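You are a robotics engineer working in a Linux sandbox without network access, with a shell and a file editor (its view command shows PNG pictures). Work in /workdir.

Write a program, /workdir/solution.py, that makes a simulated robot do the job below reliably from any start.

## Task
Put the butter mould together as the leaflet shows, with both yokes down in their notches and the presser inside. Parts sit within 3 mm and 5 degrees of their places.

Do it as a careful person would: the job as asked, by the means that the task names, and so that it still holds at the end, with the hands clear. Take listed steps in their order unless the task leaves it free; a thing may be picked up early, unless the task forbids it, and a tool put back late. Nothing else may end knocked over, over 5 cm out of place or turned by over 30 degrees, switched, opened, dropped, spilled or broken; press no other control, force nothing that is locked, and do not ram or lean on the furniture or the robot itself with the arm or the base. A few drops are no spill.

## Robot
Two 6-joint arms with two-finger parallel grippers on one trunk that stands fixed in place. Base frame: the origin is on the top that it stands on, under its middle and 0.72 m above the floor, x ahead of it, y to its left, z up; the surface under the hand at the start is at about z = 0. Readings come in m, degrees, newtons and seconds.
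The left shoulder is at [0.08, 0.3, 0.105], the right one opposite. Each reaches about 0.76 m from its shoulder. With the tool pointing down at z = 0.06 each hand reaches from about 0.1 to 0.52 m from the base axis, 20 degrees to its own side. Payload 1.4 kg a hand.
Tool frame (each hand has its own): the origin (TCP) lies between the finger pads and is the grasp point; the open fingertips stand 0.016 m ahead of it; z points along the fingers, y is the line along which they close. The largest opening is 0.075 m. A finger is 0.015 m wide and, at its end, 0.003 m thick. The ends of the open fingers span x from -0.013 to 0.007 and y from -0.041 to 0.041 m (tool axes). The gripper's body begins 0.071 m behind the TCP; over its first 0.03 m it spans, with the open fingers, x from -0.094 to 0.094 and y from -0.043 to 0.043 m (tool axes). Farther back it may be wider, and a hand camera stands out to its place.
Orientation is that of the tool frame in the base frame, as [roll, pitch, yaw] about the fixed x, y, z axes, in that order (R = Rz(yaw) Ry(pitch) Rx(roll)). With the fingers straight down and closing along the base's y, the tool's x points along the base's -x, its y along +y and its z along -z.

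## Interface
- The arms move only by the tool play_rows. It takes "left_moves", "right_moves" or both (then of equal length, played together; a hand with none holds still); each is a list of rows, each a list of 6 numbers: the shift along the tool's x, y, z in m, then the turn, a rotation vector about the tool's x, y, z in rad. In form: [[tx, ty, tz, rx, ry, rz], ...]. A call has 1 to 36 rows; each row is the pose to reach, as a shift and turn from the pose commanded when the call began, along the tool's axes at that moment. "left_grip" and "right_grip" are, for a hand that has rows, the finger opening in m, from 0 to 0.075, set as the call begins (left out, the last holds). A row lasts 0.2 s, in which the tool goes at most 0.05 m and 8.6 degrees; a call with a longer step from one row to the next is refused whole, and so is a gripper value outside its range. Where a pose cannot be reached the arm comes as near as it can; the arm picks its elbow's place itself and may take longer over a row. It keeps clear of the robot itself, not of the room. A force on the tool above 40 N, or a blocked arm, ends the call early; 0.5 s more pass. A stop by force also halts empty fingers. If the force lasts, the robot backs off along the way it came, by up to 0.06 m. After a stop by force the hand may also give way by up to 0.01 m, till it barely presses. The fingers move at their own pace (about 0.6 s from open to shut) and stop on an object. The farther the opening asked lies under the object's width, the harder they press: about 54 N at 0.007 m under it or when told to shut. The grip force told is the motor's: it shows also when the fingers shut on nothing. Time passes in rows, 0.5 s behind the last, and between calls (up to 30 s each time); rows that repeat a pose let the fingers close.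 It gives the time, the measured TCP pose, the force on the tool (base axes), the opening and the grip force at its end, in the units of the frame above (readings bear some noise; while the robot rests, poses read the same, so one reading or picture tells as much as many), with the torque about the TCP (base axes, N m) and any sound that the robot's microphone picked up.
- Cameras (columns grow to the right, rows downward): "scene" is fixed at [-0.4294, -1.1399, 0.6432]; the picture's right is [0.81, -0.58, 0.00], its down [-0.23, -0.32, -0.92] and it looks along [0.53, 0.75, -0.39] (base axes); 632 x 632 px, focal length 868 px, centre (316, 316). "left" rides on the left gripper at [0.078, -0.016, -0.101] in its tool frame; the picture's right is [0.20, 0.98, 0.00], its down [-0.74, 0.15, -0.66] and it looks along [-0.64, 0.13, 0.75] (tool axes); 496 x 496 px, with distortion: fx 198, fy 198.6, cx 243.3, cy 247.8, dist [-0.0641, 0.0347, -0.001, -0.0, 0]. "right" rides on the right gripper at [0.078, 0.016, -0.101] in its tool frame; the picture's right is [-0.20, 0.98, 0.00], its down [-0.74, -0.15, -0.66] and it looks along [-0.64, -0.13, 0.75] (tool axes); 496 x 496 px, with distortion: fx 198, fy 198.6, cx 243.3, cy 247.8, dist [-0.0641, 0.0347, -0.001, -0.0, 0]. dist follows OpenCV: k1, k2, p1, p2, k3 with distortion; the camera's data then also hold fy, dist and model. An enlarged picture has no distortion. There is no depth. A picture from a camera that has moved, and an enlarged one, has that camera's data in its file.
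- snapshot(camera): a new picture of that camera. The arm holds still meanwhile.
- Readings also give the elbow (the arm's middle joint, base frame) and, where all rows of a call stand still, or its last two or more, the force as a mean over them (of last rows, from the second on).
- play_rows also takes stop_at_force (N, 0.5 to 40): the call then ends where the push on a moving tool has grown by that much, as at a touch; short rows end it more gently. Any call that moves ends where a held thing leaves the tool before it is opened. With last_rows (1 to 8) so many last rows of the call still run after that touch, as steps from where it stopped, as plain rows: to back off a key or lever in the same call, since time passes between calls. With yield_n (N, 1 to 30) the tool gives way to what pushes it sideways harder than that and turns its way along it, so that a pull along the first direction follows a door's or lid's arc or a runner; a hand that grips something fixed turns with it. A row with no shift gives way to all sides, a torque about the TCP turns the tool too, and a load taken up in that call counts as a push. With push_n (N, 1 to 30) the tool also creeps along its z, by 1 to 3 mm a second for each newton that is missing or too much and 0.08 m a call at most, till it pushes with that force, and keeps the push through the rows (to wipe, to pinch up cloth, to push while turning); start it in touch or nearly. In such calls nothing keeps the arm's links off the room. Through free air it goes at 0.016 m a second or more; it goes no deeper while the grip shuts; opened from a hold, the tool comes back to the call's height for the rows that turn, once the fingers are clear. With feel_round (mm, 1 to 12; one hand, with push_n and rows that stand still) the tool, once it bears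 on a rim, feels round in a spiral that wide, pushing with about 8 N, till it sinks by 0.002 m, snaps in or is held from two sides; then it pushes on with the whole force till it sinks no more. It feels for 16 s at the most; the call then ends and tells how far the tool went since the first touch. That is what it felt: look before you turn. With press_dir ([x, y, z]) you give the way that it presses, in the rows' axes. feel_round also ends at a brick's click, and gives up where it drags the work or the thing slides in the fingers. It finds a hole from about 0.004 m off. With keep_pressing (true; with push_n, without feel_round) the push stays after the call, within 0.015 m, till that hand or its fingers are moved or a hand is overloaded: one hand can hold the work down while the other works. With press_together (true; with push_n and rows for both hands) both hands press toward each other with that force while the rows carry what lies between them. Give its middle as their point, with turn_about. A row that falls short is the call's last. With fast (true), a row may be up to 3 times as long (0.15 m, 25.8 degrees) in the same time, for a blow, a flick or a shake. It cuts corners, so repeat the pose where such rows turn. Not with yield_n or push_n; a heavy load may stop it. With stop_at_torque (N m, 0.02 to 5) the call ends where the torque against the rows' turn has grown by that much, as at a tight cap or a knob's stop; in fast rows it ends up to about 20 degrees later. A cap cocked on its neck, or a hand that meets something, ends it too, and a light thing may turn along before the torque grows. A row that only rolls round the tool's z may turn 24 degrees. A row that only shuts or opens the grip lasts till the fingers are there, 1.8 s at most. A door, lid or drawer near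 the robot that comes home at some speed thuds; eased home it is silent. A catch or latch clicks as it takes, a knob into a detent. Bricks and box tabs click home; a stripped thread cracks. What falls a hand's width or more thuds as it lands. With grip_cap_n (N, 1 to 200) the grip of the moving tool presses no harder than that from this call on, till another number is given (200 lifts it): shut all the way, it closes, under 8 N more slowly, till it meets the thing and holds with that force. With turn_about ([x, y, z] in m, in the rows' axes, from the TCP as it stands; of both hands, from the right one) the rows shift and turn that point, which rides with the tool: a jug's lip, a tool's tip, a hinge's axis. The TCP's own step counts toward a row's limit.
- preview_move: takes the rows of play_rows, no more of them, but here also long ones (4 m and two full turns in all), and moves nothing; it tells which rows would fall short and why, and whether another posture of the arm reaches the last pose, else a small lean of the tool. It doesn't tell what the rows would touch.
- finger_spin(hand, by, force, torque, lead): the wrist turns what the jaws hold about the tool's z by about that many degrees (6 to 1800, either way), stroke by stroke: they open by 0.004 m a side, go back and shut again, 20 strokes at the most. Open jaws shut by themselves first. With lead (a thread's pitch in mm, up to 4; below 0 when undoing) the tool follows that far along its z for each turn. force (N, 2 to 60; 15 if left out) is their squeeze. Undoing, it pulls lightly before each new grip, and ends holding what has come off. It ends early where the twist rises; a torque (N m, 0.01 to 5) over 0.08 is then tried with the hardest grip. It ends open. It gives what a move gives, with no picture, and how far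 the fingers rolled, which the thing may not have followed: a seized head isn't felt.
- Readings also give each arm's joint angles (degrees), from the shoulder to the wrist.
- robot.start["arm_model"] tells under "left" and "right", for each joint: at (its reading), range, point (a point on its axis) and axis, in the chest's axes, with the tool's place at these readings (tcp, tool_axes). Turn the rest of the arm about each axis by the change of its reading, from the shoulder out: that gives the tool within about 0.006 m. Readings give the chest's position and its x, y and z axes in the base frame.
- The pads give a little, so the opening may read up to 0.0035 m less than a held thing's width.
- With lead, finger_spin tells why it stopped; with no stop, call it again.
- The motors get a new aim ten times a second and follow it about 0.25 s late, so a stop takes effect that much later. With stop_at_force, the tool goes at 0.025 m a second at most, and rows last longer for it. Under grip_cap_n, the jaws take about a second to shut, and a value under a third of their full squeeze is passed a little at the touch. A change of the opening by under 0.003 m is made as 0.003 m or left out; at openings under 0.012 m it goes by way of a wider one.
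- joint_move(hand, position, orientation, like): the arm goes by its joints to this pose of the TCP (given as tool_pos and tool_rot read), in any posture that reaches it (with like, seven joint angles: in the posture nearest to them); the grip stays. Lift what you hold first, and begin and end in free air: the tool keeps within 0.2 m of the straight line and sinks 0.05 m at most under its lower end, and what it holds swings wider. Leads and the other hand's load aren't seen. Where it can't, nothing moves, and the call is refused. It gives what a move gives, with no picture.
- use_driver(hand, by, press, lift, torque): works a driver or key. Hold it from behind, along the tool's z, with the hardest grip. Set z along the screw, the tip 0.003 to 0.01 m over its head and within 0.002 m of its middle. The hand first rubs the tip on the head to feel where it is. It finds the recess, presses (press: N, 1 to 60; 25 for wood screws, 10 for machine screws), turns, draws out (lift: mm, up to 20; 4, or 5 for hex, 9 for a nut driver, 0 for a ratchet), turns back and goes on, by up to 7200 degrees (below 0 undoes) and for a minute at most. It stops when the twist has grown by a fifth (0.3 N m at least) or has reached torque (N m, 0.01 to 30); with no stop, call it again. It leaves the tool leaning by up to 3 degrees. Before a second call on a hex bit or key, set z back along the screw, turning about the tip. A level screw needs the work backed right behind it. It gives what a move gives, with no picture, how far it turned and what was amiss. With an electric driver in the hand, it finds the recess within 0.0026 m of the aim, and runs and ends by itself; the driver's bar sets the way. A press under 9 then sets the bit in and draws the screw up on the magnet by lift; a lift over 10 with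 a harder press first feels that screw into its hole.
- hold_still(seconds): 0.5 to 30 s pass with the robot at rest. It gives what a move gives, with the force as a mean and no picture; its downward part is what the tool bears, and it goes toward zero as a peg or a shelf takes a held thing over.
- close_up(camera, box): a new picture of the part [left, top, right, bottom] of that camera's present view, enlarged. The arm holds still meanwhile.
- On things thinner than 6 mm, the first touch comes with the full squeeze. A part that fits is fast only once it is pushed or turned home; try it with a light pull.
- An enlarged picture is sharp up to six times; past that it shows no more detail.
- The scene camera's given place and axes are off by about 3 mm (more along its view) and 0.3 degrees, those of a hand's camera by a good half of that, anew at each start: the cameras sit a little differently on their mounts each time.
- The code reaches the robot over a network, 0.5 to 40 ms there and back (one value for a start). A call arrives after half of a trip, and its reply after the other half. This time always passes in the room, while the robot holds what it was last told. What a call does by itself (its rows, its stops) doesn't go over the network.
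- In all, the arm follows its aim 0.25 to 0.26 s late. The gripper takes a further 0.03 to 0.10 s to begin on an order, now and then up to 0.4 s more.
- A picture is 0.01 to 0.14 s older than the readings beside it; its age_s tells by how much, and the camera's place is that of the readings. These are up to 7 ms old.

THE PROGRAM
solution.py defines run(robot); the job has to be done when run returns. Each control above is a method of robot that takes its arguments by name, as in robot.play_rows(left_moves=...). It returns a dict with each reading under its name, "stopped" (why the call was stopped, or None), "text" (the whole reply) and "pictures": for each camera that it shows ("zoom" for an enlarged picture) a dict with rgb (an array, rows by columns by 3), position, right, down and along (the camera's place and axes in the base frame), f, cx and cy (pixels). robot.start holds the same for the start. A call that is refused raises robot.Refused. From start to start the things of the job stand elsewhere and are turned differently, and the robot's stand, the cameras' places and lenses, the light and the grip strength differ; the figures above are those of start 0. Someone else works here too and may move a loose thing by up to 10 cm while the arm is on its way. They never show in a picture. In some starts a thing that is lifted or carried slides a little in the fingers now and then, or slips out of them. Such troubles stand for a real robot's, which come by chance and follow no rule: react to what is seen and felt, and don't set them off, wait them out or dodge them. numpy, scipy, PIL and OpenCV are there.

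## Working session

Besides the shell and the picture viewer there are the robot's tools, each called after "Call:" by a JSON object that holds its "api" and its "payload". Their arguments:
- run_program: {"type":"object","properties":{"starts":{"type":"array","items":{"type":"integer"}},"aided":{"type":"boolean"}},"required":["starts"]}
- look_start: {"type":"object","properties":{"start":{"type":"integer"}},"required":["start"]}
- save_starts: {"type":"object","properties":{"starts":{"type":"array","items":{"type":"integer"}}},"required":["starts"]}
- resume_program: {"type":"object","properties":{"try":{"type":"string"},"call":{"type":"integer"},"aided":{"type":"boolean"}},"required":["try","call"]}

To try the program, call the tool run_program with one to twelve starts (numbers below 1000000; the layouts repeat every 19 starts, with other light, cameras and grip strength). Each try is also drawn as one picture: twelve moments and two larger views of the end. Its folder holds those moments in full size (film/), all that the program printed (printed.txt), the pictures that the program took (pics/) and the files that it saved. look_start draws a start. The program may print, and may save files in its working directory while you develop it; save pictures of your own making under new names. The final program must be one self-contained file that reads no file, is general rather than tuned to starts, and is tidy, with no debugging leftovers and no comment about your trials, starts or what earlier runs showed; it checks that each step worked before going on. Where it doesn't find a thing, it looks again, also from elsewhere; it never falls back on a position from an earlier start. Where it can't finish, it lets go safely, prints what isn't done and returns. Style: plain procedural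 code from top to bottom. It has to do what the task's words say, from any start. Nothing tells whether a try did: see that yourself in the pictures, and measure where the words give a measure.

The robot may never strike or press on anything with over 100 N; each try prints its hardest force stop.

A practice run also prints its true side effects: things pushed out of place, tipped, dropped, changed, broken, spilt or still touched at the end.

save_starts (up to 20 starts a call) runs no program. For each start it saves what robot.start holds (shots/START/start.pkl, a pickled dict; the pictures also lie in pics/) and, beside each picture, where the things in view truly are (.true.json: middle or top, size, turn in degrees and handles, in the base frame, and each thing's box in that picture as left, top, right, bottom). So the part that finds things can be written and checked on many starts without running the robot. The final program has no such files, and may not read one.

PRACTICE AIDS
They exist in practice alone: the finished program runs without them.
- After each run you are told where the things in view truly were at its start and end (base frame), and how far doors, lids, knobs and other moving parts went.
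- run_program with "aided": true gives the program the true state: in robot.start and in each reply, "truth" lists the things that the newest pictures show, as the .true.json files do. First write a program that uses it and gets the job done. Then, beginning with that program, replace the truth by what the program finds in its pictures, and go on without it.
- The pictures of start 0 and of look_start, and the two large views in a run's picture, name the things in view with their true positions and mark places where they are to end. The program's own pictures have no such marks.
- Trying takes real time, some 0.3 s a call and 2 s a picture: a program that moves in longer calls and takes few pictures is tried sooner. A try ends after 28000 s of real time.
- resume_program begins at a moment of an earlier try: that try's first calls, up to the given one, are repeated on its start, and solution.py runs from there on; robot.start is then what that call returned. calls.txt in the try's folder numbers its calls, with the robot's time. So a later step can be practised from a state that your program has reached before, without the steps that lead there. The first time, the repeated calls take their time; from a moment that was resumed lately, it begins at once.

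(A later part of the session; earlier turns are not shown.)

```bash
cd /workdir; python - <<'E'
from PIL import Image, ImageDraw
ids=[206,211,216,217,225,226,231,232,236,237,242,243,247,248,253,254]
W=400
im=Image.new('RGB',(W*4,W*4))
for k,i in enumerate(ids):
    a=Image.open(f'runs/036_start2001/pics/{i}_zoom.png').convert('RGB').resize((W,W))
    ImageDraw.Draw(a).text((4,4),str(i),fill=(255,255,0))
    im.paste(a,(k%4*W,k//4*W))
im.save('/tmp/m2001.png')
E
grep -n "^def " src/b_vision.py src/c_motion.py; cat dev/debug.py | head -150
```

```text
src/b_vision.py:13:def spread(x, y, z, about_x, about_y, about_z, frame=np.eye(4)):
src/b_vision.py:21:def lying_spread(pose, shift, yaw):
src/b_vision.py:28:def held_spread(name, pose, shift):
src/b_vision.py:37:def new_belief(arms):
src/b_vision.py:50:def widen(belief, key, cov):
src/b_vision.py:54:def fade(belief, key, kept, cov):
src/b_vision.py:61:def put(belief, name, pose, cov, on=None):
src/b_vision.py:67:def corrected(belief, change):
src/b_vision.py:76:def standing(belief):
src/b_vision.py:82:def true_tool(belief, arm, q):
src/b_vision.py:86:def motor_joints(belief, arm, tool):
src/b_vision.py:93:def camera_pose(picture):
src/b_vision.py:100:def as_tones(logs):
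src/b_vision.py:104:def make_view(belief, camera, picture, arms):
src/b_vision.py:134:def from_world(belief, view):
src/b_vision.py:142:def project(view, points):
src/b_vision.py:146:def pixel_rays(view, pixels):
src/b_vision.py:150:def paint(mask, view, points):
src/b_vision.py:155:def lookup(layer, pixels):
src/b_vision.py:162:def in_camera(belief, view):
src/b_vision.py:172:def cast(poses, up, rays):
src/b_vision.py:199:def edge_points(pose, shape):
src/b_vision.py:206:def visible_edges(belief, view, names):
src/b_vision.py:236:def edge_geometry(view, pose, shape, index):
src/b_vision.py:246:def linearise(belief, view, edges):
src/b_vision.py:269:def profiles(view, edges, pixels, normals, reach):
src/b_vision.py:285:def ridges(gradient):
src/b_vision.py:289:def rough_change(belief, view, edges, rows, unknowns, rng):
src/b_vision.py:320:def nearest_ridges(view, edges, pixels, normals, reach):
src/b_vision.py:331:def share_found(found, axes):
src/b_vision.py:337:def match(prior, view, names, rng, guess=0):
src/b_vision.py:380:def group_of(belief, name):
src/b_vision.py:385:def tally(seen, names):
src/b_vision.py:391:def loosened(belief, names, slid=0):
src/b_vision.py:405:def best_match(state, view, names):
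src/b_vision.py:425:def update(state, view):
src/b_vision.py:465:def outline_pairs(group, rest, face, margin):
src/b_vision.py:483:def explained(belief, view, but=()):
src/b_vision.py:493:def likely_poses(belief, view, group, rest):
src/b_vision.py:524:def tone_share(belief, view, name, box):
src/b_vision.py:535:def fringe_share(belief, view, names):
src/b_vision.py:542:def search_upright(state, view, name):
src/b_vision.py:563:def forget(belief, name):
src/b_vision.py:569:def relief_cells(points):
src/b_vision.py:573:def relief(belief):
src/b_vision.py:584:def rested(shape, poses, heights):
src/b_vision.py:592:def misfit(tones, expected):
src/b_vision.py:599:def add_backdrop(belief, view):
src/b_vision.py:622:def cover(shape, poses, view, count=400):
src/b_vision.py:635:def tumbled_poses(shape, view, heights, near, rng):
src/b_vision.py:663:def surfaced(belief, name):
src/b_vision.py:672:def matched_at(belief, view, name, pose, rng):
src/b_vision.py:691:def search_tumbled(state, view, name):
src/c_motion.py:11:def tool_reading(reply, hand):
src/c_motion.py:15:def take_readings(arm, reply):
src/c_motion.py:20:def new_arm(start, hand):
src/c_motion.py:30:def anchor(state, arm):
src/c_motion.py:39:def stepped(arm, path, pace):
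src/c_motion.py:50:def is_holding(arm):
src/c_motion.py:55:def held_pose(state, arm):
src/c_motion.py:60:def play(state, arm, aims, opening=None):
src/c_motion.py:84:def leading(arm, path):
src/c_motion.py:90:def glide(state, arm, path, pace, opening=None):
src/c_motion.py:101:def settle(state, arm, tool, point, tolerance):
src/c_motion.py:126:def set_fingers(state, arm, opening):
src/c_motion.py:130:def relax(state, arm):
src/c_motion.py:135:def pressing(arm, q, point):
src/c_motion.py:140:def frame_around(state, camera, spot):
src/c_motion.py:153:def look(state, camera, spot=None):


# ===== development patch =====
import time as _time, pickle as _pickle, builtins as _b
np.set_printoptions(precision=1, suppress=True, linewidth=200)
exec(open('/workdir/dev/overlay.py').read())
_n = [0]; _calls = [0]
def log(*a):
    with open('log.txt', 'a') as f: _b.print(*a, file=f)
def print(*a):
    _b.print('[%d]' % _calls[0], *a); log('>>>', '[%d]' % _calls[0], *a)
class _Counted:
    def __init__(s, r): s.r = r; s.start = r.start; s.Refused = r.Refused; s.truth = None; s.places = {}
    def __getattr__(s, k):
        f = getattr(s.r, k)
        def g(**kw):
            _calls[0] += 1; r = f(**kw); s.reply = r
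            if r.get('truth'): s.truth = r['truth']
            odd = [l[:160] for l in r['text'].split('\n') if 'short' in l or 'thud' in l or 'sound' in l.lower()]
            if r.get('stopped') or odd: print('  !!', k, r.get('stopped'), odd[:2])
            return r
        return g
_new_state = new_state
def new_state(robot): return _new_state(_Counted(robot))
_update = update
def update(state, view):
    _pickle.dump(({k: v for k, v in state.items() if k in ('belief', 'rng', 'surveyed', 'arms', 'lost', 'trusted')}, view['camera'], _calls[0], state['robot'].truth), open('u%03d.pkl' % (_n[0] + 1), 'wb'))
    return _update(state, view)
_KIND = (('base', 'base'), ('side', 'side'), (' end', 'end'), ('yoke', 'yoke'), ('press', 'presser'))
def truth_errors(state):
    b = state['belief']; P = standing(b); out = []; E = []
    for a in state['arms'].values():
        if a['load']: P[a['load']] = held_pose(state, a)
    for t in state['robot'].truth or []:
        k = [k for key, k in _KIND if key in t['name']]
        if not k: continue
        c = [(moved(T, shape_of(n)['bounds'].mean(1)[None])[0] - t['centre'], n) for n, T in P.items() if kind_of(n) == k[0]]
        if c:
            e, n = min(c, key=lambda x: norm(x[0])); E.append((n, e, np.array(t['centre']), t['tilt']))
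    E = [x for x in E if x[0] not in state['lost']]
    if not E: return ''
    near = [e for n, e, c, _ in E if n == 'base' and norm(e) < .012] or [np.median([e for n, e, c, _ in E], 0)]
    for n, e, c, tilt in E:
        d = e - near[0] * [1, 1, 0]
        if b['on'][n] in HANDS: d = d @ P[n][:3, :3]
        if norm(d) > (.0025 if b['on'][n] else .009): out.append('%s%s' % (n.replace(' ', ''), (d * 1e3).round().astype(int)))
        bt = np.degrees(np.arccos(P[n][2, 2].clip(-1, 1)))
        if abs(tilt - bt) > 2 or tilt > 1 and b['on'][n] == 'base': out.append('%s-tilt%d/%d' % (n.replace(' ', ''), tilt, round(bt)))
    return ' ERR ' + ' '.join(out) if out else ''
_look = look
def look(state, camera, *a):
    t = _time.time(); view = _look(state, camera, *a); _n[0] += 1
    rgb = (view['colours'] - 12).clip(0, 255).astype('u1')
    cv2.imwrite('v%03d.jpg' % _n[0], overlay(state['belief'], view, rgb, 1.6 if rgb.shape[0] < 560 else 1.25))
    log('  look', _n[0], 'c%d' % _calls[0], camera, ' '.join('%s:%d/%.2f' % (k.replace(' ', ''), *v) for k, v in view['seen'].items() if v[0] > 15 and (v[1] < .6 or k == 'base' or state['belief']['on'].get(k) in HANDS)),
        'LOST %s' % sorted(state['lost']) if state['lost'] else '', truth_errors(state) if state['surveyed'] else '')
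    return view
def dump(state, name):
    _pickle.dump({k: v for k, v in state.items() if k != 'robot'}, open(name + '.pkl', 'wb'))
def undump(robot, path):
    state = _pickle.load(open(path, 'rb')); state['robot'] = _Counted(robot)
    state.setdefault('lost', set()); state.setdefault('hint', {}); state.setdefault('near', {}); state.setdefault('tried', []); state.setdefault('setbacks', 0)
    for a in state['arms'].values(): a.setdefault('tried', [])
    return state
_seat = [None]
def rep(state, arm, tag):
    if not _seat[0] or not arm['load']: return
    seat, same, (sx, sy) = _seat[0]; p = at(*np.multiply(WAYS[kind_of(arm['load'])][0], (sx, sy, 1)))
    e = twist_of(inv(state['belief']['pose']['base'] @ seat @ p) @ held_pose(state, arm) @ same @ p) * (sx, sy, 1, sy, sx, sx * sy)
    log('     ', tag, e[:3] * 1e3, np.degrees(e[3:]), 'F', state['robot'].reply.get(arm['hand'] + '_wrist_force', ''))
_fit = fit
def fit(state, arm, seat, same, mirror):
    dump(state, 'fit%03d' % _calls[0]); log(' fit', arm['load'], 'call', _calls[0], arm['hand'], mirror, 'hold', inv(state['belief']['pose'][arm['load']])[:3, 3] * 1e3)
    _seat[0] = (seat, same, mirror); b0 = state['belief']['pose']['base']
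    try: _fit(state, arm, seat, same, mirror)
    finally:
        rep(state, arm, 'end')
        e = twist_of(inv(b0) @ state['belief']['pose']['base']); log('  base moved', e[:2] * 1e3, '%.1f' % np.degrees(e[5]), 'q', np.degrees(arm['q']).round())
        _seat[0] = None
_lead_along = lead_along
STEPWISE = False
def lead_along(state, arm, poses, forces):
    k = kind_of(arm['load'])
    if len(poses) == sum(s[7] for s in WAYS[k][2]) and np.ptp(poses[:, 2, 3]) > .005:
        rep(state, arm, 'hover')
        if STEPWISE:
            held = state["belief"]["pose"][arm["load"]]; i = 0
            path = motor_joints(state["belief"], arm, poses @ inv(held))
            aims = leading(arm, path + np.array([force * pressing(arm, q, held) for q, force in zip(path, forces)]))
            for st in WAYS[k][2][1:]:
                play(state, arm, aims[i:i + st[7]]); i += st[7]; rep(state, arm, st[:7])
            return
    _lead_along(state, arm, poses, forces); rep(state, arm, 'led')
def _timed(f):
    def g(*a, **k):
        t = _time.time(); r = f(*a, **k)
        if _time.time() - t > 3: log('  (%s %.1fs)' % (f.__name__, _time.time() - t))
        return r
    return g
choose_grasp = _timed(choose_grasp); route = _timed(route); best_spot = _timed(best_spot); search_upright = _timed(search_upright)
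_settle = settle
def settle(state, arm, tool, point, tol):
    r = _settle(state, arm, tool, point, tol)
    e = twist_of(inv(true_tool(state["belief"], arm, arm["q"]) @ point) @ tool @ point)
    if r > 1.5: log('  settle', e[:3] * 1e3, np.degrees(e[3:]))
    return r
_go_on = go_on
def go_on(state):
    dump(state, 'st%03d' % _calls[0])
    try: return _go_on(state)
    except Setback: raise
    except Exception:
        import traceback; print('BUG', traceback.format_exc()); raise
_pick = pick
def pick(state, arm, name, hold):
    log('TAKE', name, arm['hand'], 'call', _calls[0], hold[:3, 3] * 1e3, hold[:3, 2]); return _pick(state, arm, name, hold)
_stand_down = stand_down
def stand_down(state, arm, *a):
    log('STAND', arm['load'], 'call', _calls[0]); return _stand_down(state, arm, *a)
_leans = leans
def leans(state, seat):
    r = _leans(state, seat)
    if _seat[0]: log('      leans %.1f %.1f' % r)
    return r
_update2 = update
def update(state, view):
    before = dict(state['belief']['pose']); _update2(state, view)
    for n, p in before.items():
        d = twist_of(inv(p) @ state['belief']['pose'][n]) * [1e3, 1e3, 1e3, 57, 57, 57]
        if state['surveyed'] and (norm(d[:3]) > (2.8 if state['belief']['on'][n] else 7) or abs(d[4:]).max() > 3): log('   SHIFTED', n, 'held' if state['belief']['on'][n] in HANDS else '', d)
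_search = search_tumbled
def search_tumbled(state, view, name, *a):
    t = _time.time(); r = _search(state, view, name, *a)
    if r:
        p = state['belief']['pose'][name]; log('   FOUND', name, (p @ shape_of(name)['middle'])[:3, 3] * 1e3, 'up', p[2, :3] * 10, '%.1fs' % (_time.time() - t))
    else: log('   sought', name, 'near', state['near'][name] * 1e3, '%.1fs' % (_time.time() - t))
    return r
_nudge = nudge
def nudge(state, name):
    log('NUDGE', name, 'call', _calls[0]); return _nudge(state, name)
```

View /tmp/m2001.png

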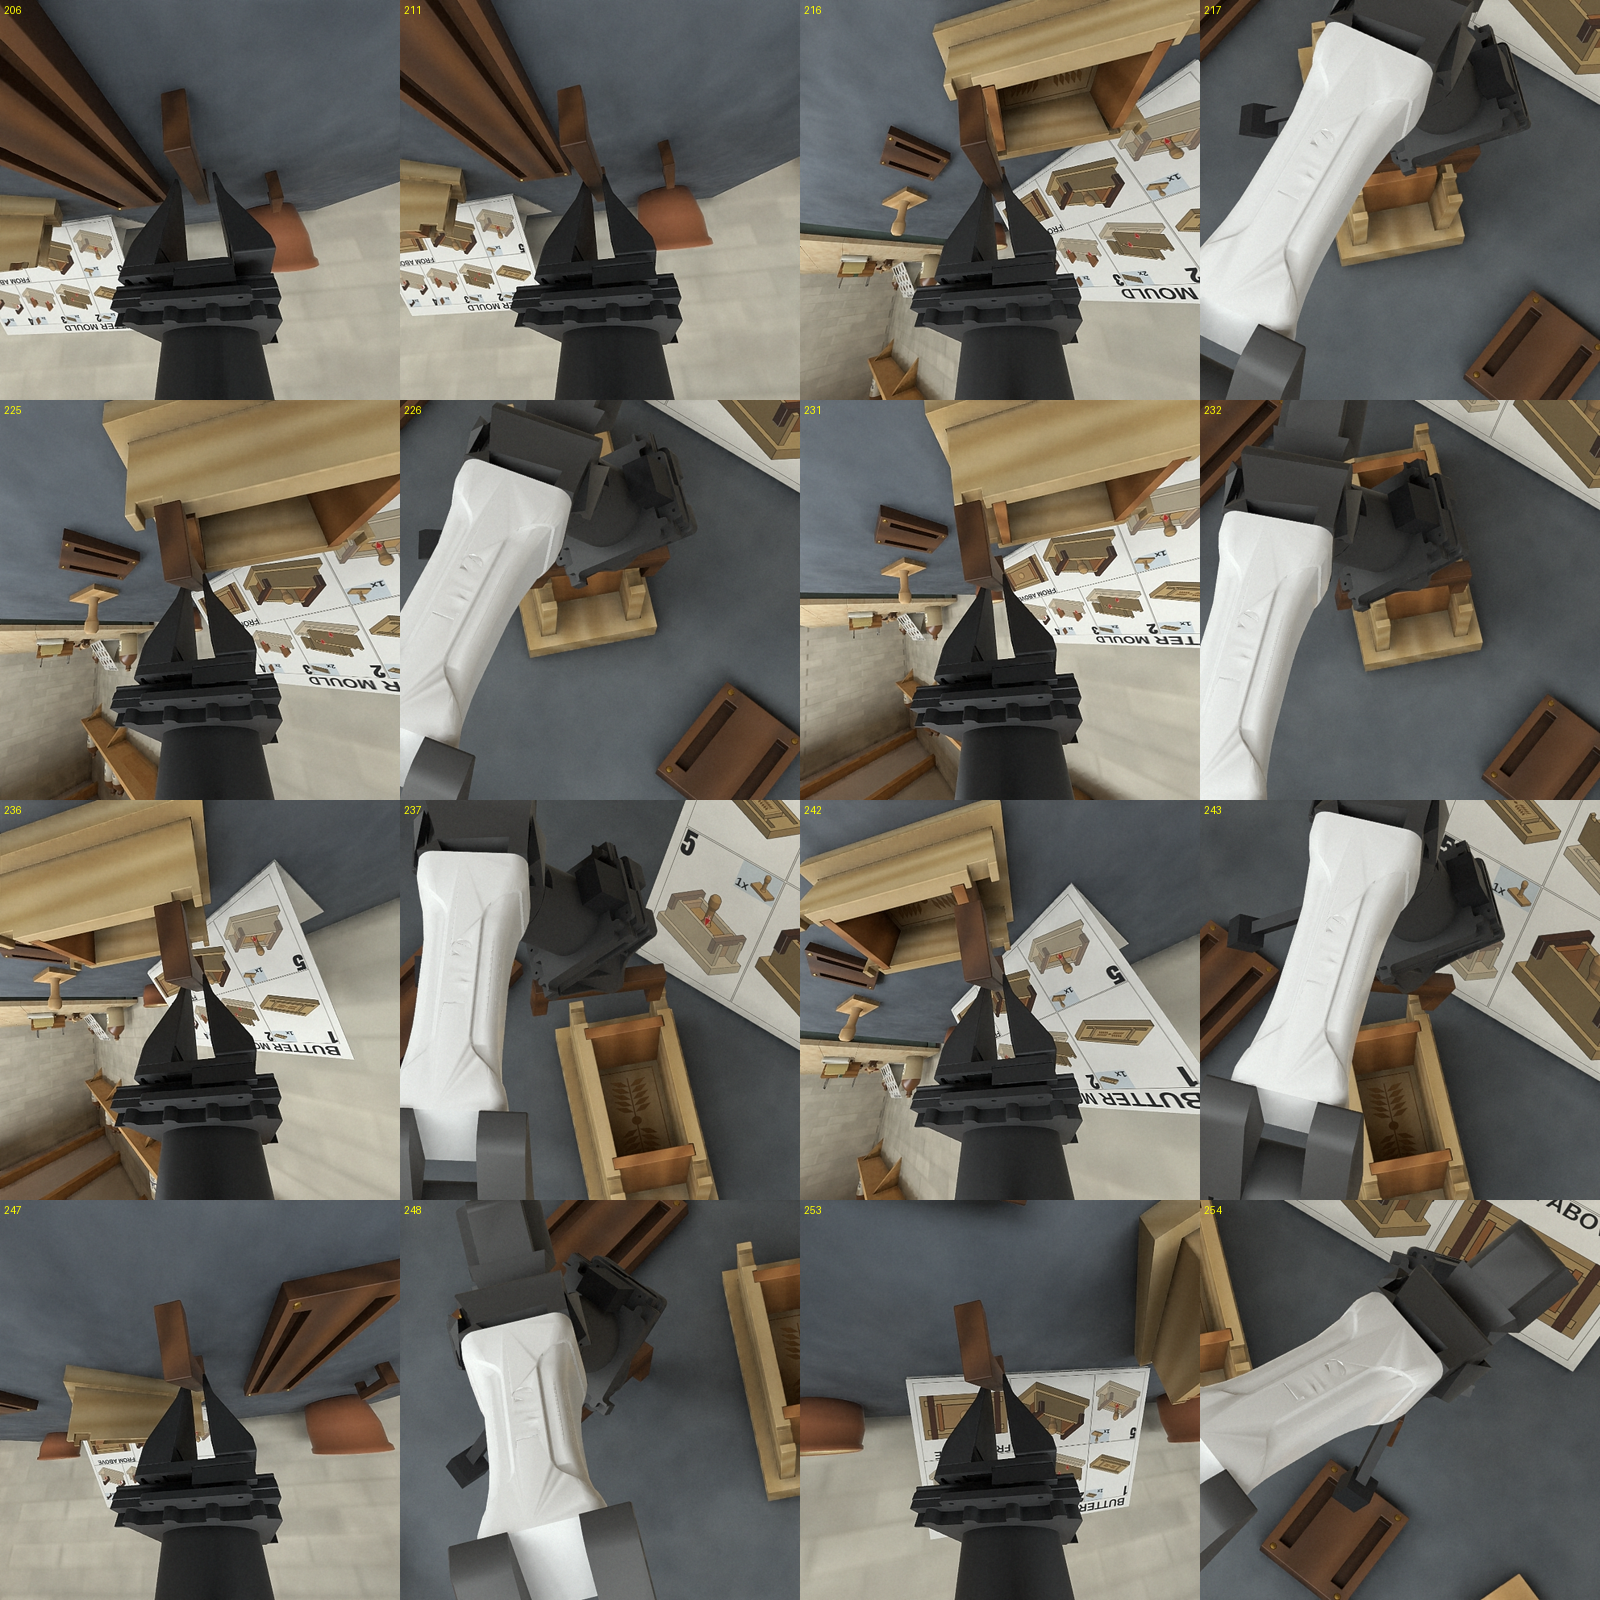

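```bash
cd /workdir; sed -n 1,135p src/b_vision.py; echo ......; sed -n 196,465p src/b_vision.py
```

```text
# ------------------------------------------------------------------ belief
# The belief holds the poses of the things, for each camera the offsets of its
# arm's joints and a further slack of its pose, and one covariance over all of
# these. A thing that is on a hand or on the base has its pose in that frame.

CAMERAS = HANDS + ("scene",)
SLOT = {key: np.arange(6) + 6 * i for i, key in enumerate(
    [(camera, part) for camera in CAMERAS for part in ("offset", "slack")] + list(THINGS))}


def spread(x, y, z, about_x, about_y, about_z, frame=np.eye(4)):
    """Covariance of a twist with these deviations along and about the axes of a frame."""
    deviations = np.array([x * MM, y * MM, z * MM, about_x * DEG, about_y * DEG, about_z * DEG])
    axes = np.kron(np.eye(2), frame[:3, :3])
    axes[:3, 3:] = np.cross(frame[:3, 3], frame[:3, :3].T).T
    return axes @ np.diag(deviations ** 2) @ axes.T


def lying_spread(pose, shift, yaw):
    """Covariance, in its own axes, of a thing that may shift and turn on the bench."""
    level = np.eye(4)
    level[:3, :3] = pose[:3, :3].T
    return spread(shift, shift, 0.02 * shift, 0.02 * yaw, 0.02 * yaw, yaw, level)


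def held_spread(name, pose, shift):
    """Covariance, in its own axes, of a part that may slide in the fingers. The presser may also roll between them."""
    roll = shift if name == "presser" else 0.05
    return spread(shift, 0.05, shift, 0.5 * roll, 1.3 * shift, roll, inv(pose))


SLACK = spread(2, 2, 2, 0.35, 0.35, 0.35)


def new_belief(arms):
    belief = {"pose": {}, "on": {}, "cov": np.eye(6 * len(SLOT)) * 1e-10,
              "offset": {camera: np.zeros(6) for camera in CAMERAS},
              "slack": {camera: np.zeros(6) for camera in CAMERAS}}
    for hand, arm in arms.items():
        to_joints = inv(jacobian(arm, arm["q"]))
        widen(belief, (hand, "offset"),
              to_joints @ spread(9, 9, 7, 3, 3, 3) @ to_joints.T + np.eye(6) * (0.3 * DEG) ** 2)
        widen(belief, (hand, "slack"), SLACK)
    widen(belief, ("scene", "slack"), spread(3, 3, 5, 0.3, 0.3, 0.3))
    return belief


def widen(belief, key, cov):
    belief["cov"][np.ix_(SLOT[key], SLOT[key])] += cov


def fade(belief, key, kept, cov):
    """Keep only this share of what is known of an unknown; the rest has this covariance."""
    belief["cov"][SLOT[key]] *= kept
    belief["cov"][:, SLOT[key]] *= kept
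    widen(belief, key, (1 - kept ** 2) * cov)


def put(belief, name, pose, cov, on=None):
    belief["pose"][name] = pose
    belief["on"][name] = on
    fade(belief, name, 0, cov)


def corrected(belief, change):
    belief = copy.deepcopy(belief)
    for camera, part in itertools.product(CAMERAS, ("offset", "slack")):
        belief[part][camera] += change[SLOT[camera, part]]
    for name, pose in belief["pose"].items():
        belief["pose"][name] = pose @ pose_of(change[SLOT[name]])
    return belief


def standing(belief):
    """The poses in the robot's frame of the things that no hand holds."""
    return {name: belief["pose"]["base"] @ pose if belief["on"][name] else pose
            for name, pose in belief["pose"].items() if belief["on"][name] not in HANDS}


def true_tool(belief, arm, q):
    return tool_at(arm, q + belief["offset"][arm["hand"]]) @ pose_of(belief["slack"][arm["hand"]])


def motor_joints(belief, arm, tool):
    """What the joints have to read for the tool to be truly at these poses."""
    return joints_for(arm, tool @ inv(pose_of(belief["slack"][arm["hand"]]))) - belief["offset"][arm["hand"]]


# ---------------------------------------------------------------- pictures

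def camera_pose(picture):
    pose = np.eye(4)
    pose[:3, :3] = Rotation.from_matrix(np.transpose([picture[k] for k in ("right", "down", "along")])).as_matrix()
    pose[:3, 3] = picture["position"]
    return pose


def as_tones(logs):
    return np.stack([logs.mean(-1), logs[..., 0] - logs[..., 2]], -1)


def make_view(belief, camera, picture, arms):
    """A picture with its camera, its tones against the bench, and what the robot leaves open of it."""
    colours = cv2.GaussianBlur(picture["rgb"].astype(np.float32), (0, 0), 0.7) + 12
    arm = arms.get(camera)
    view = {"camera": camera, "arms": copy.deepcopy(arms), "colours": colours, "given": camera_pose(picture),
            "f": picture["f"], "centre": np.array([picture["cx"], picture["cy"]]) - 0.5}
    hidden = np.zeros(colours.shape[:2], np.uint8)
    if arm:
        view["arms"][camera]["q"] = joints_for(arm, view["given"] @ inv(arm["mount"]))
        palm = corners([[-0.1, 0.021], [-0.058, 0.058], [-0.13, -0.066]])
        for points in fingers(arm["width"]) + [palm]:
            paint(hidden, view, moved(inv(arm["mount"]), points))
        rays = pixel_rays(view, np.indices(hidden.shape)[::-1].reshape(2, -1).T) @ arm["mount"][:3, :3].T
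        hidden[(rays[:, 2] < -0.45 * rays[:, 0]).reshape(hidden.shape)] = 1
    balls = list(TRUNK_BALLS)
    for other in arms.values():
        if other is not arm:
            balls += [*np.c_[arm_balls(other, other["q"] + belief["offset"][other["hand"]], other["width"])],
                      [*other["foot"][:3, 3], 0.06]]
    balls = np.array(balls)
    for middle, radius in zip(moved(from_world(belief, view), balls[:, :3]), balls[:, 3]):
        if middle[2] > 0.1:
            cv2.circle(hidden, project(view, middle).astype(int), int(radius * view["f"] / middle[2]), 1, -1)
    view["open"] = cv2.erode(1 - hidden, np.ones((7, 7), np.uint8), borderValue=0) > 0
    tones = as_tones(np.log(colours))
    grey = view["open"] & (np.abs(tones[..., 1]) < 0.2) & (np.abs(tones[..., 0] - 4.6) < 0.5)
    view["tones"] = tones - (np.median(tones[grey], 0) if grey.sum() > 500 else np.float32([4.65, 0]))
    return view


def from_world(belief, view):
    """The pose of the robot's frame in that of the view's camera."""
......
    return reach, tone


def edge_points(pose, shape):
    """The edge samples of a shape in the frame of the camera that sees it at this pose."""
    points = moved(pose, shape["points"])
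    aside = np.cross(points, pose[:3, 2])
    return points + shape["radii"] * aside / norm(aside, axis=1, keepdims=True)


def visible_edges(belief, view, names):
    """The edge samples of these things that should show, with the step in tone across each."""
    poses, up = in_camera(belief, view)
    edges = {"name": [], "index": [], "step": [], "axis": [], "fellows": [], "own": []}
    for name in names:
        shape, pose = shape_of(name), poses[name]
        points = edge_points(pose, shape) + 0.1 * MM * shape["outward"] @ pose[:3, :3].T
        pixels = project(view, points)
        # The near half of what a hand holds lies before its fingers.
        own = (belief["on"][name] == view["camera"]) & (moved(belief["pose"][name], shape["points"])[:, 0] > 15 * MM)
        own &= ((pixels > 8) & (pixels < len(view["open"]) - 8)).all(1)
        index = np.flatnonzero((points[:, 2] > 0.03) & (own | lookup(view["open"], pixels)))
        index = index[cast(poses, up, points[index])[0] > 1]
        pixels, normals, _ = edge_geometry(view, pose, shape, index)
        step = np.zeros((len(index), 2))
        for shown, scene in ((True, poses), (False, {name: pose})):
            rows = lookup(view["open"], pixels) == shown
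            for way in BOTH:
                step[rows] += way * cast(scene, up, pixel_rays(view, (pixels + way * 1.3 * normals)[rows]))[1]
        strong = norm(step, axis=1) > np.where(shape["radii"][index, 0], 0.4, 0.25)
        index = index[strong]
        edges["name"] += [name] * len(index)
        edges["index"] += list(index)
        edges["step"] += list(step[strong])
        edges["axis"] += list(shape["along"][index].argmax(1))
        edges["fellows"] += list(np.bincount(shape["edge"][index])[shape["edge"][index]])
        edges["own"] += list(own[index])
    return {key: np.array(values) for key, values in edges.items()}


def edge_geometry(view, pose, shape, index):
    """Pixels and normals of edge samples, and how a shift of the sample moves it along the normal."""
    points = edge_points(pose, shape)[index]
    pixels = project(view, points)
    along = project(view, points + MM * shape["along"][index] @ pose[:3, :3].T) - pixels
    normals = along[:, ::-1] * [1, -1] / (norm(along, axis=1, keepdims=True) + 1e-9)
    depth = np.maximum(points[:, 2:], 0.01)
    return pixels, normals, np.c_[normals, -(normals * points[:, :2] / depth).sum(1)] * view["f"] / depth


def linearise(belief, view, edges):
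    """Pixels and normals of the edges, and their motion along the normals with each unknown."""
    poses, _ = in_camera(belief, view)
    count, camera = len(edges["name"]), view["camera"]
    carrier = inv(view["arms"][camera]["mount"]) if camera in HANDS else np.eye(4)
    pixels, normals, slope = np.zeros((count, 2)), np.zeros((count, 2)), np.zeros((count, 6 * len(SLOT)))
    for name in np.unique(edges["name"]):
        rows = np.flatnonzero(edges["name"] == name)
        shape, pose, index = shape_of(name), poses[name], edges["index"][rows]
        pixels[rows], normals[rows], pull = edge_geometry(view, pose, shape, index)
        movers = [(name, pose, 1), ((camera, "slack"), carrier, -1)]
        on = belief["on"][name]
        if on:
            movers.append(((on, "slack") if on in HANDS else on, pose @ inv(belief["pose"][name]), 1))
        for key, frame, sign in movers:
            along = sign * pull @ frame[:3, :3]
            lever = moved(inv(frame) @ pose, shape["points"][index])
            slope[np.ix_(rows, SLOT[key])] += np.c_[along, np.cross(lever, along)]
    for hand, arm in view["arms"].items():
        slope[:, SLOT[hand, "offset"]] = slope[:, SLOT[hand, "slack"]] @ jacobian(arm, arm["q"])
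    return pixels, normals, slope


def profiles(view, edges, pixels, normals, reach):
    """Along each normal, every half pixel within reach: the gradient in the expected direction."""
    offsets = np.arange(-2 * reach - 1, 2 * reach + 2) / 2
    line = pixels[:, None] + offsets[:, None] * normals[:, None]
    colours = 0
    for aside in (-1.2, 0, 1.2):
        spots = (line + aside * (normals[:, ::-1] * [1, -1])[:, None]).astype(np.float32)
        colours += cv2.remap(view["colours"], spots, None, cv2.INTER_CUBIC, borderMode=cv2.BORDER_REPLICATE)
    # A logarithm would shift an edge toward its dark side, so short profiles are only scaled.
    tones = as_tones(np.log(colours.clip(1)) if reach > 5 else colours / colours.mean(1, keepdims=True))
    direction = edges["step"] * [0.7, 1]
    direction /= norm(direction, axis=1, keepdims=True)
    shown = lookup(view["open"], line[:, 1:-1]) | edges["own"][:, None]
    return ((tones[:, 2:] - tones[:, :-2]) * direction[:, None]).sum(2) * shown


def ridges(gradient):
    return (gradient > 0.02) & (gradient >= maximum_filter1d(gradient, 5, axis=1))


def rough_change(belief, view, edges, rows, unknowns, rng):
    """Search some unknowns, within their covariance, for the change that best lays these edges on the picture's."""
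    change = np.zeros(6 * len(SLOT))
    if len(rows) < 25:
        return change
    rows = rng.permutation(rows)[:350]
    edges = {key: values[rows] for key, values in edges.items()}
    pixels, normals, slope = linearise(belief, view, edges)
    root = np.linalg.cholesky(belief["cov"][np.ix_(unknowns, unknowns)] + 1e-12 * np.eye(len(unknowns)))
    slope = slope[:, unknowns] @ root
    doubt = np.percentile(norm(slope, axis=1), 80)
    if doubt < 0.8:
        return change
    reach = int(min(4 * doubt + 4, 70))
    gradient = profiles(view, edges, pixels, normals, reach)
    marks = ridges(gradient) * (gradient / 0.07).clip(0, 1)
    marks[:, [0, -1]] = 0
    tries = rng.normal(size=(2500, len(unknowns))) * 1.2
    tries[0] = 0
    for scatter in (0.45, 0.28, 0.17, 0.1, 0.06, 0.04):
        blur = 2 * max(0.7, 0.8 * scatter * doubt)
        worth = (gaussian_filter1d(marks, blur, axis=1) * blur * 2.5).clip(0, 1).astype(np.float32)
        bins = (2 * (tries @ slope.T + reach) + 0.5).clip(0, 4 * reach).astype(int)
        score = worth[np.arange(len(rows)), bins].mean(1) - 1.4 * (tries ** 2).sum(1) / len(rows)
        best = tries[np.argsort(-score)[:30]]
        tries = np.vstack([best, np.zeros(len(unknowns)),
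                           np.repeat(best, 25, 0) + scatter * rng.normal(size=(750, len(unknowns)))])
    change[unknowns] = root @ best[0]
    return change


def nearest_ridges(view, edges, pixels, normals, reach):
    """How far along its normal each edge lies in the picture, and how clearly it shows."""
    gradient = profiles(view, edges, pixels, normals, reach + 1)
    offsets = np.arange(-2 * reach - 2, 2 * reach + 3) / 2
    worth = ridges(gradient) * gradient.clip(0, 0.15) * np.exp(-(offsets / reach) ** 2)
    peak = worth[:, 1:-1].argmax(1) + 1
    before, top, after = (gradient[np.arange(len(peak)), peak + i] for i in (-1, 0, 1))
    fine = (0.25 * (before - after) / np.minimum(before - 2 * top + after, -1e-6)).clip(-0.5, 0.5)
    return offsets[peak] + fine, (top / 0.06).clip(0, 1) * (worth[:, 1:-1].max(1) > 0)


def share_found(found, axes):
    """The share of a thing's edges that were found; less if those of one direction are mostly missing."""
    by_axis = [found[axes == axis].mean() + 0.3 for axis in range(3) if (axes == axis).sum() >= 20]
    return min([found.sum() / max(len(found), 1)] + by_axis)


def match(prior, view, names, rng, guess=0):
    """The belief after matching these things to the view, and for each: edges in view, and the share found.

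    The search begins with the offsets of the camera's arm changed by guess.
    """
    nothing = copy.deepcopy(prior), {name: (0, 0.0) for name in names}
    unknowns = np.r_[SLOT[view["camera"], "offset"], SLOT[view["camera"], "slack"]]
    change = np.zeros(6 * len(SLOT))
    change[unknowns[:6]] = guess
    edges = visible_edges(corrected(prior, change), view, names)
    if len(edges["name"]) < 10:
        return nothing
    rows = np.flatnonzero([prior["on"][name] not in HANDS for name in edges["name"]])
    change += rough_change(corrected(prior, change), view, edges, rows, unknowns, rng)
    edges = visible_edges(corrected(prior, change), view, names)
    for name in sorted(names):
        rows = np.flatnonzero([name in (other, prior["on"][other]) for other in edges["name"]])
        on = prior["on"][name]
        unknowns = np.r_[SLOT[name], SLOT[on, "slack"]] if on in HANDS and on != view["camera"] else SLOT[name]
        change += rough_change(corrected(prior, change), view, edges, rows, unknowns, rng)

    stiffness = inv(prior["cov"])
    for step, reach in enumerate((4, 3, 3, 2, 2, 2, 2)):
        belief = corrected(prior, change)
        if step in (0, 3):
            edges = visible_edges(belief, view, names)
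            if len(edges["name"]) < 10:
                return nothing
        pixels, normals, slope = linearise(belief, view, edges)
        offset, clear = nearest_ridges(view, edges, pixels, normals, reach)
        # The samples of one edge share most of their error. The bevels of a part
        # close to the lens, and the leaflet's print, pass for their edges.
        blur = np.where(edges["own"], 2, 1) * np.where(edges["name"] == "leaflet", 2.2, 1)
        weight = clear / (1 + (3.5 * offset / reach) ** 2) / (0.4 + 0.1 * edges["fellows"]) / blur ** 4
        total = stiffness + slope.T @ (slope * weight[:, None])
        change += np.linalg.solve(total, slope.T @ (weight * offset) - stiffness @ change)
    belief = corrected(prior, change)
    belief["cov"] = (inv(total) + inv(total).T) / 2
    found = (np.abs(offset) < np.where(edges["own"], 1.7, 1)) & (clear > 0.5)
    each = {name: edges["name"] == name for name in names}
    return belief, {name: (rows.sum(), share_found(found[rows], edges["axis"][rows])) for name, rows in each.items()}


def group_of(belief, name):
    """The things that go together under this name, with their poses in its frame."""
    return {name: np.eye(4), **{other: pose for other, pose in belief["pose"].items() if belief["on"][other] == name}}


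def tally(seen, names):
    """How many edge samples of these things are in view, and the share of them found."""
    count = sum(seen[name][0] for name in names)
    return count, sum(seen[name][0] * seen[name][1] for name in names) / max(count, 1)


def loosened(belief, names, slid=0):
    """The belief with room for these things to have been pushed, or to have slid about so many mm in the fingers."""
    belief = copy.deepcopy(belief)
    for name in names:
        pose = belief["pose"][name]
        if belief["on"][name]:
            belief["pose"][name] = pose = pose @ at(z=-slid)
            widen(belief, name, held_spread(name, pose, 5))
        else:
            lean = 4 if kind_of(name) in ("side", "end") else 0
            widen(belief, name, lying_spread(pose, 10, 6) + spread(0, 0, 0, lean, 0, 0))
    return belief


def best_match(state, view, names):
    """The best of several matches. The camera of an arm whose errors are not yet known gets more of them."""
    prior, camera, rng = state["belief"], view["camera"], state["rng"]
    slot = SLOT[camera, "offset"]
    attempts, enough = (3, 0.7) if camera in state["trusted"] else (12, 0.85)
    best, best_share, guess = None, -1, 0
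    for attempt in range(attempts):
        belief, seen = match(prior, view, names, rng, guess)
        count, share = tally(seen, set(names) - {"leaflet"})
        if share > best_share:
            best, best_share = (belief, seen), share
        if best_share > enough or count == 0:
            break
        if attempt % 2:
            guess = 0.7 * rng.multivariate_normal(np.zeros(6), prior["cov"][np.ix_(slot, slot)])
        else:
            guess = best[0]["offset"][camera] - prior["offset"][camera]
    return best


def update(state, view):
    """Take a view into the belief, and note in it which things it confirms and which it contradicts."""
    prior, camera = state["belief"], view["camera"]
    names = [name for name in prior["pose"] if name != "leaflet" or not state["surveyed"]]

    def share(seen, name):
        return tally(seen, group_of(prior, name))[1]

    def below(limit, count):
        return [name for name in names if tally(seen, group_of(prior, name))[0] >= count and share(seen, name) < limit]

    belief, seen = best_match(state, view, names)
    count, overall = tally(seen, set(names) - {"leaflet"})
    if count > 200 and overall > 0.8:
        state["trusted"].add(camera)
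    if camera not in state["trusted"]:
        view.update(seen=seen, confirms=set(), denies=set())
        return
    unchanged, guess = prior, belief["offset"][camera] - prior["offset"][camera]
    for slid in (0, 9, 18, 27):
        doubtful = [name for name in below(0.6 if slid else 0.7, 35) if name not in FIXED
                    and (prior["on"][name] in HANDS or prior["on"][name] is None and not slid)]
        if doubtful:
            again = match(loosened(unchanged, doubtful, slid), view, names, state["rng"], guess)[1]
            shifted = [name for name in doubtful if again[name][0] >= 25 and share(again, name) > max(
                share(seen, name) + 0.15, 0.5 if prior["on"][name] and not slid else 0.7)]
            if shifted:
                prior = loosened(unchanged, shifted, slid)
                belief, seen = match(prior, view, names, state["rng"], guess)
    astray = {member for name in below(0.5, 20) for member in group_of(prior, name)}
    if astray:
        belief, again = match(prior, view, [name for name in names if name not in astray], state["rng"], guess)
        seen.update(again)
    state["belief"] = belief
    view.update(seen=seen, confirms={name for name in names if name not in astray and seen[name][0] >= 25},
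                denies={name for name in astray if seen[name][0] >= 40})


# ------------------------------------------------------------------ search

def outline_pairs(group, rest, face, margin):
```

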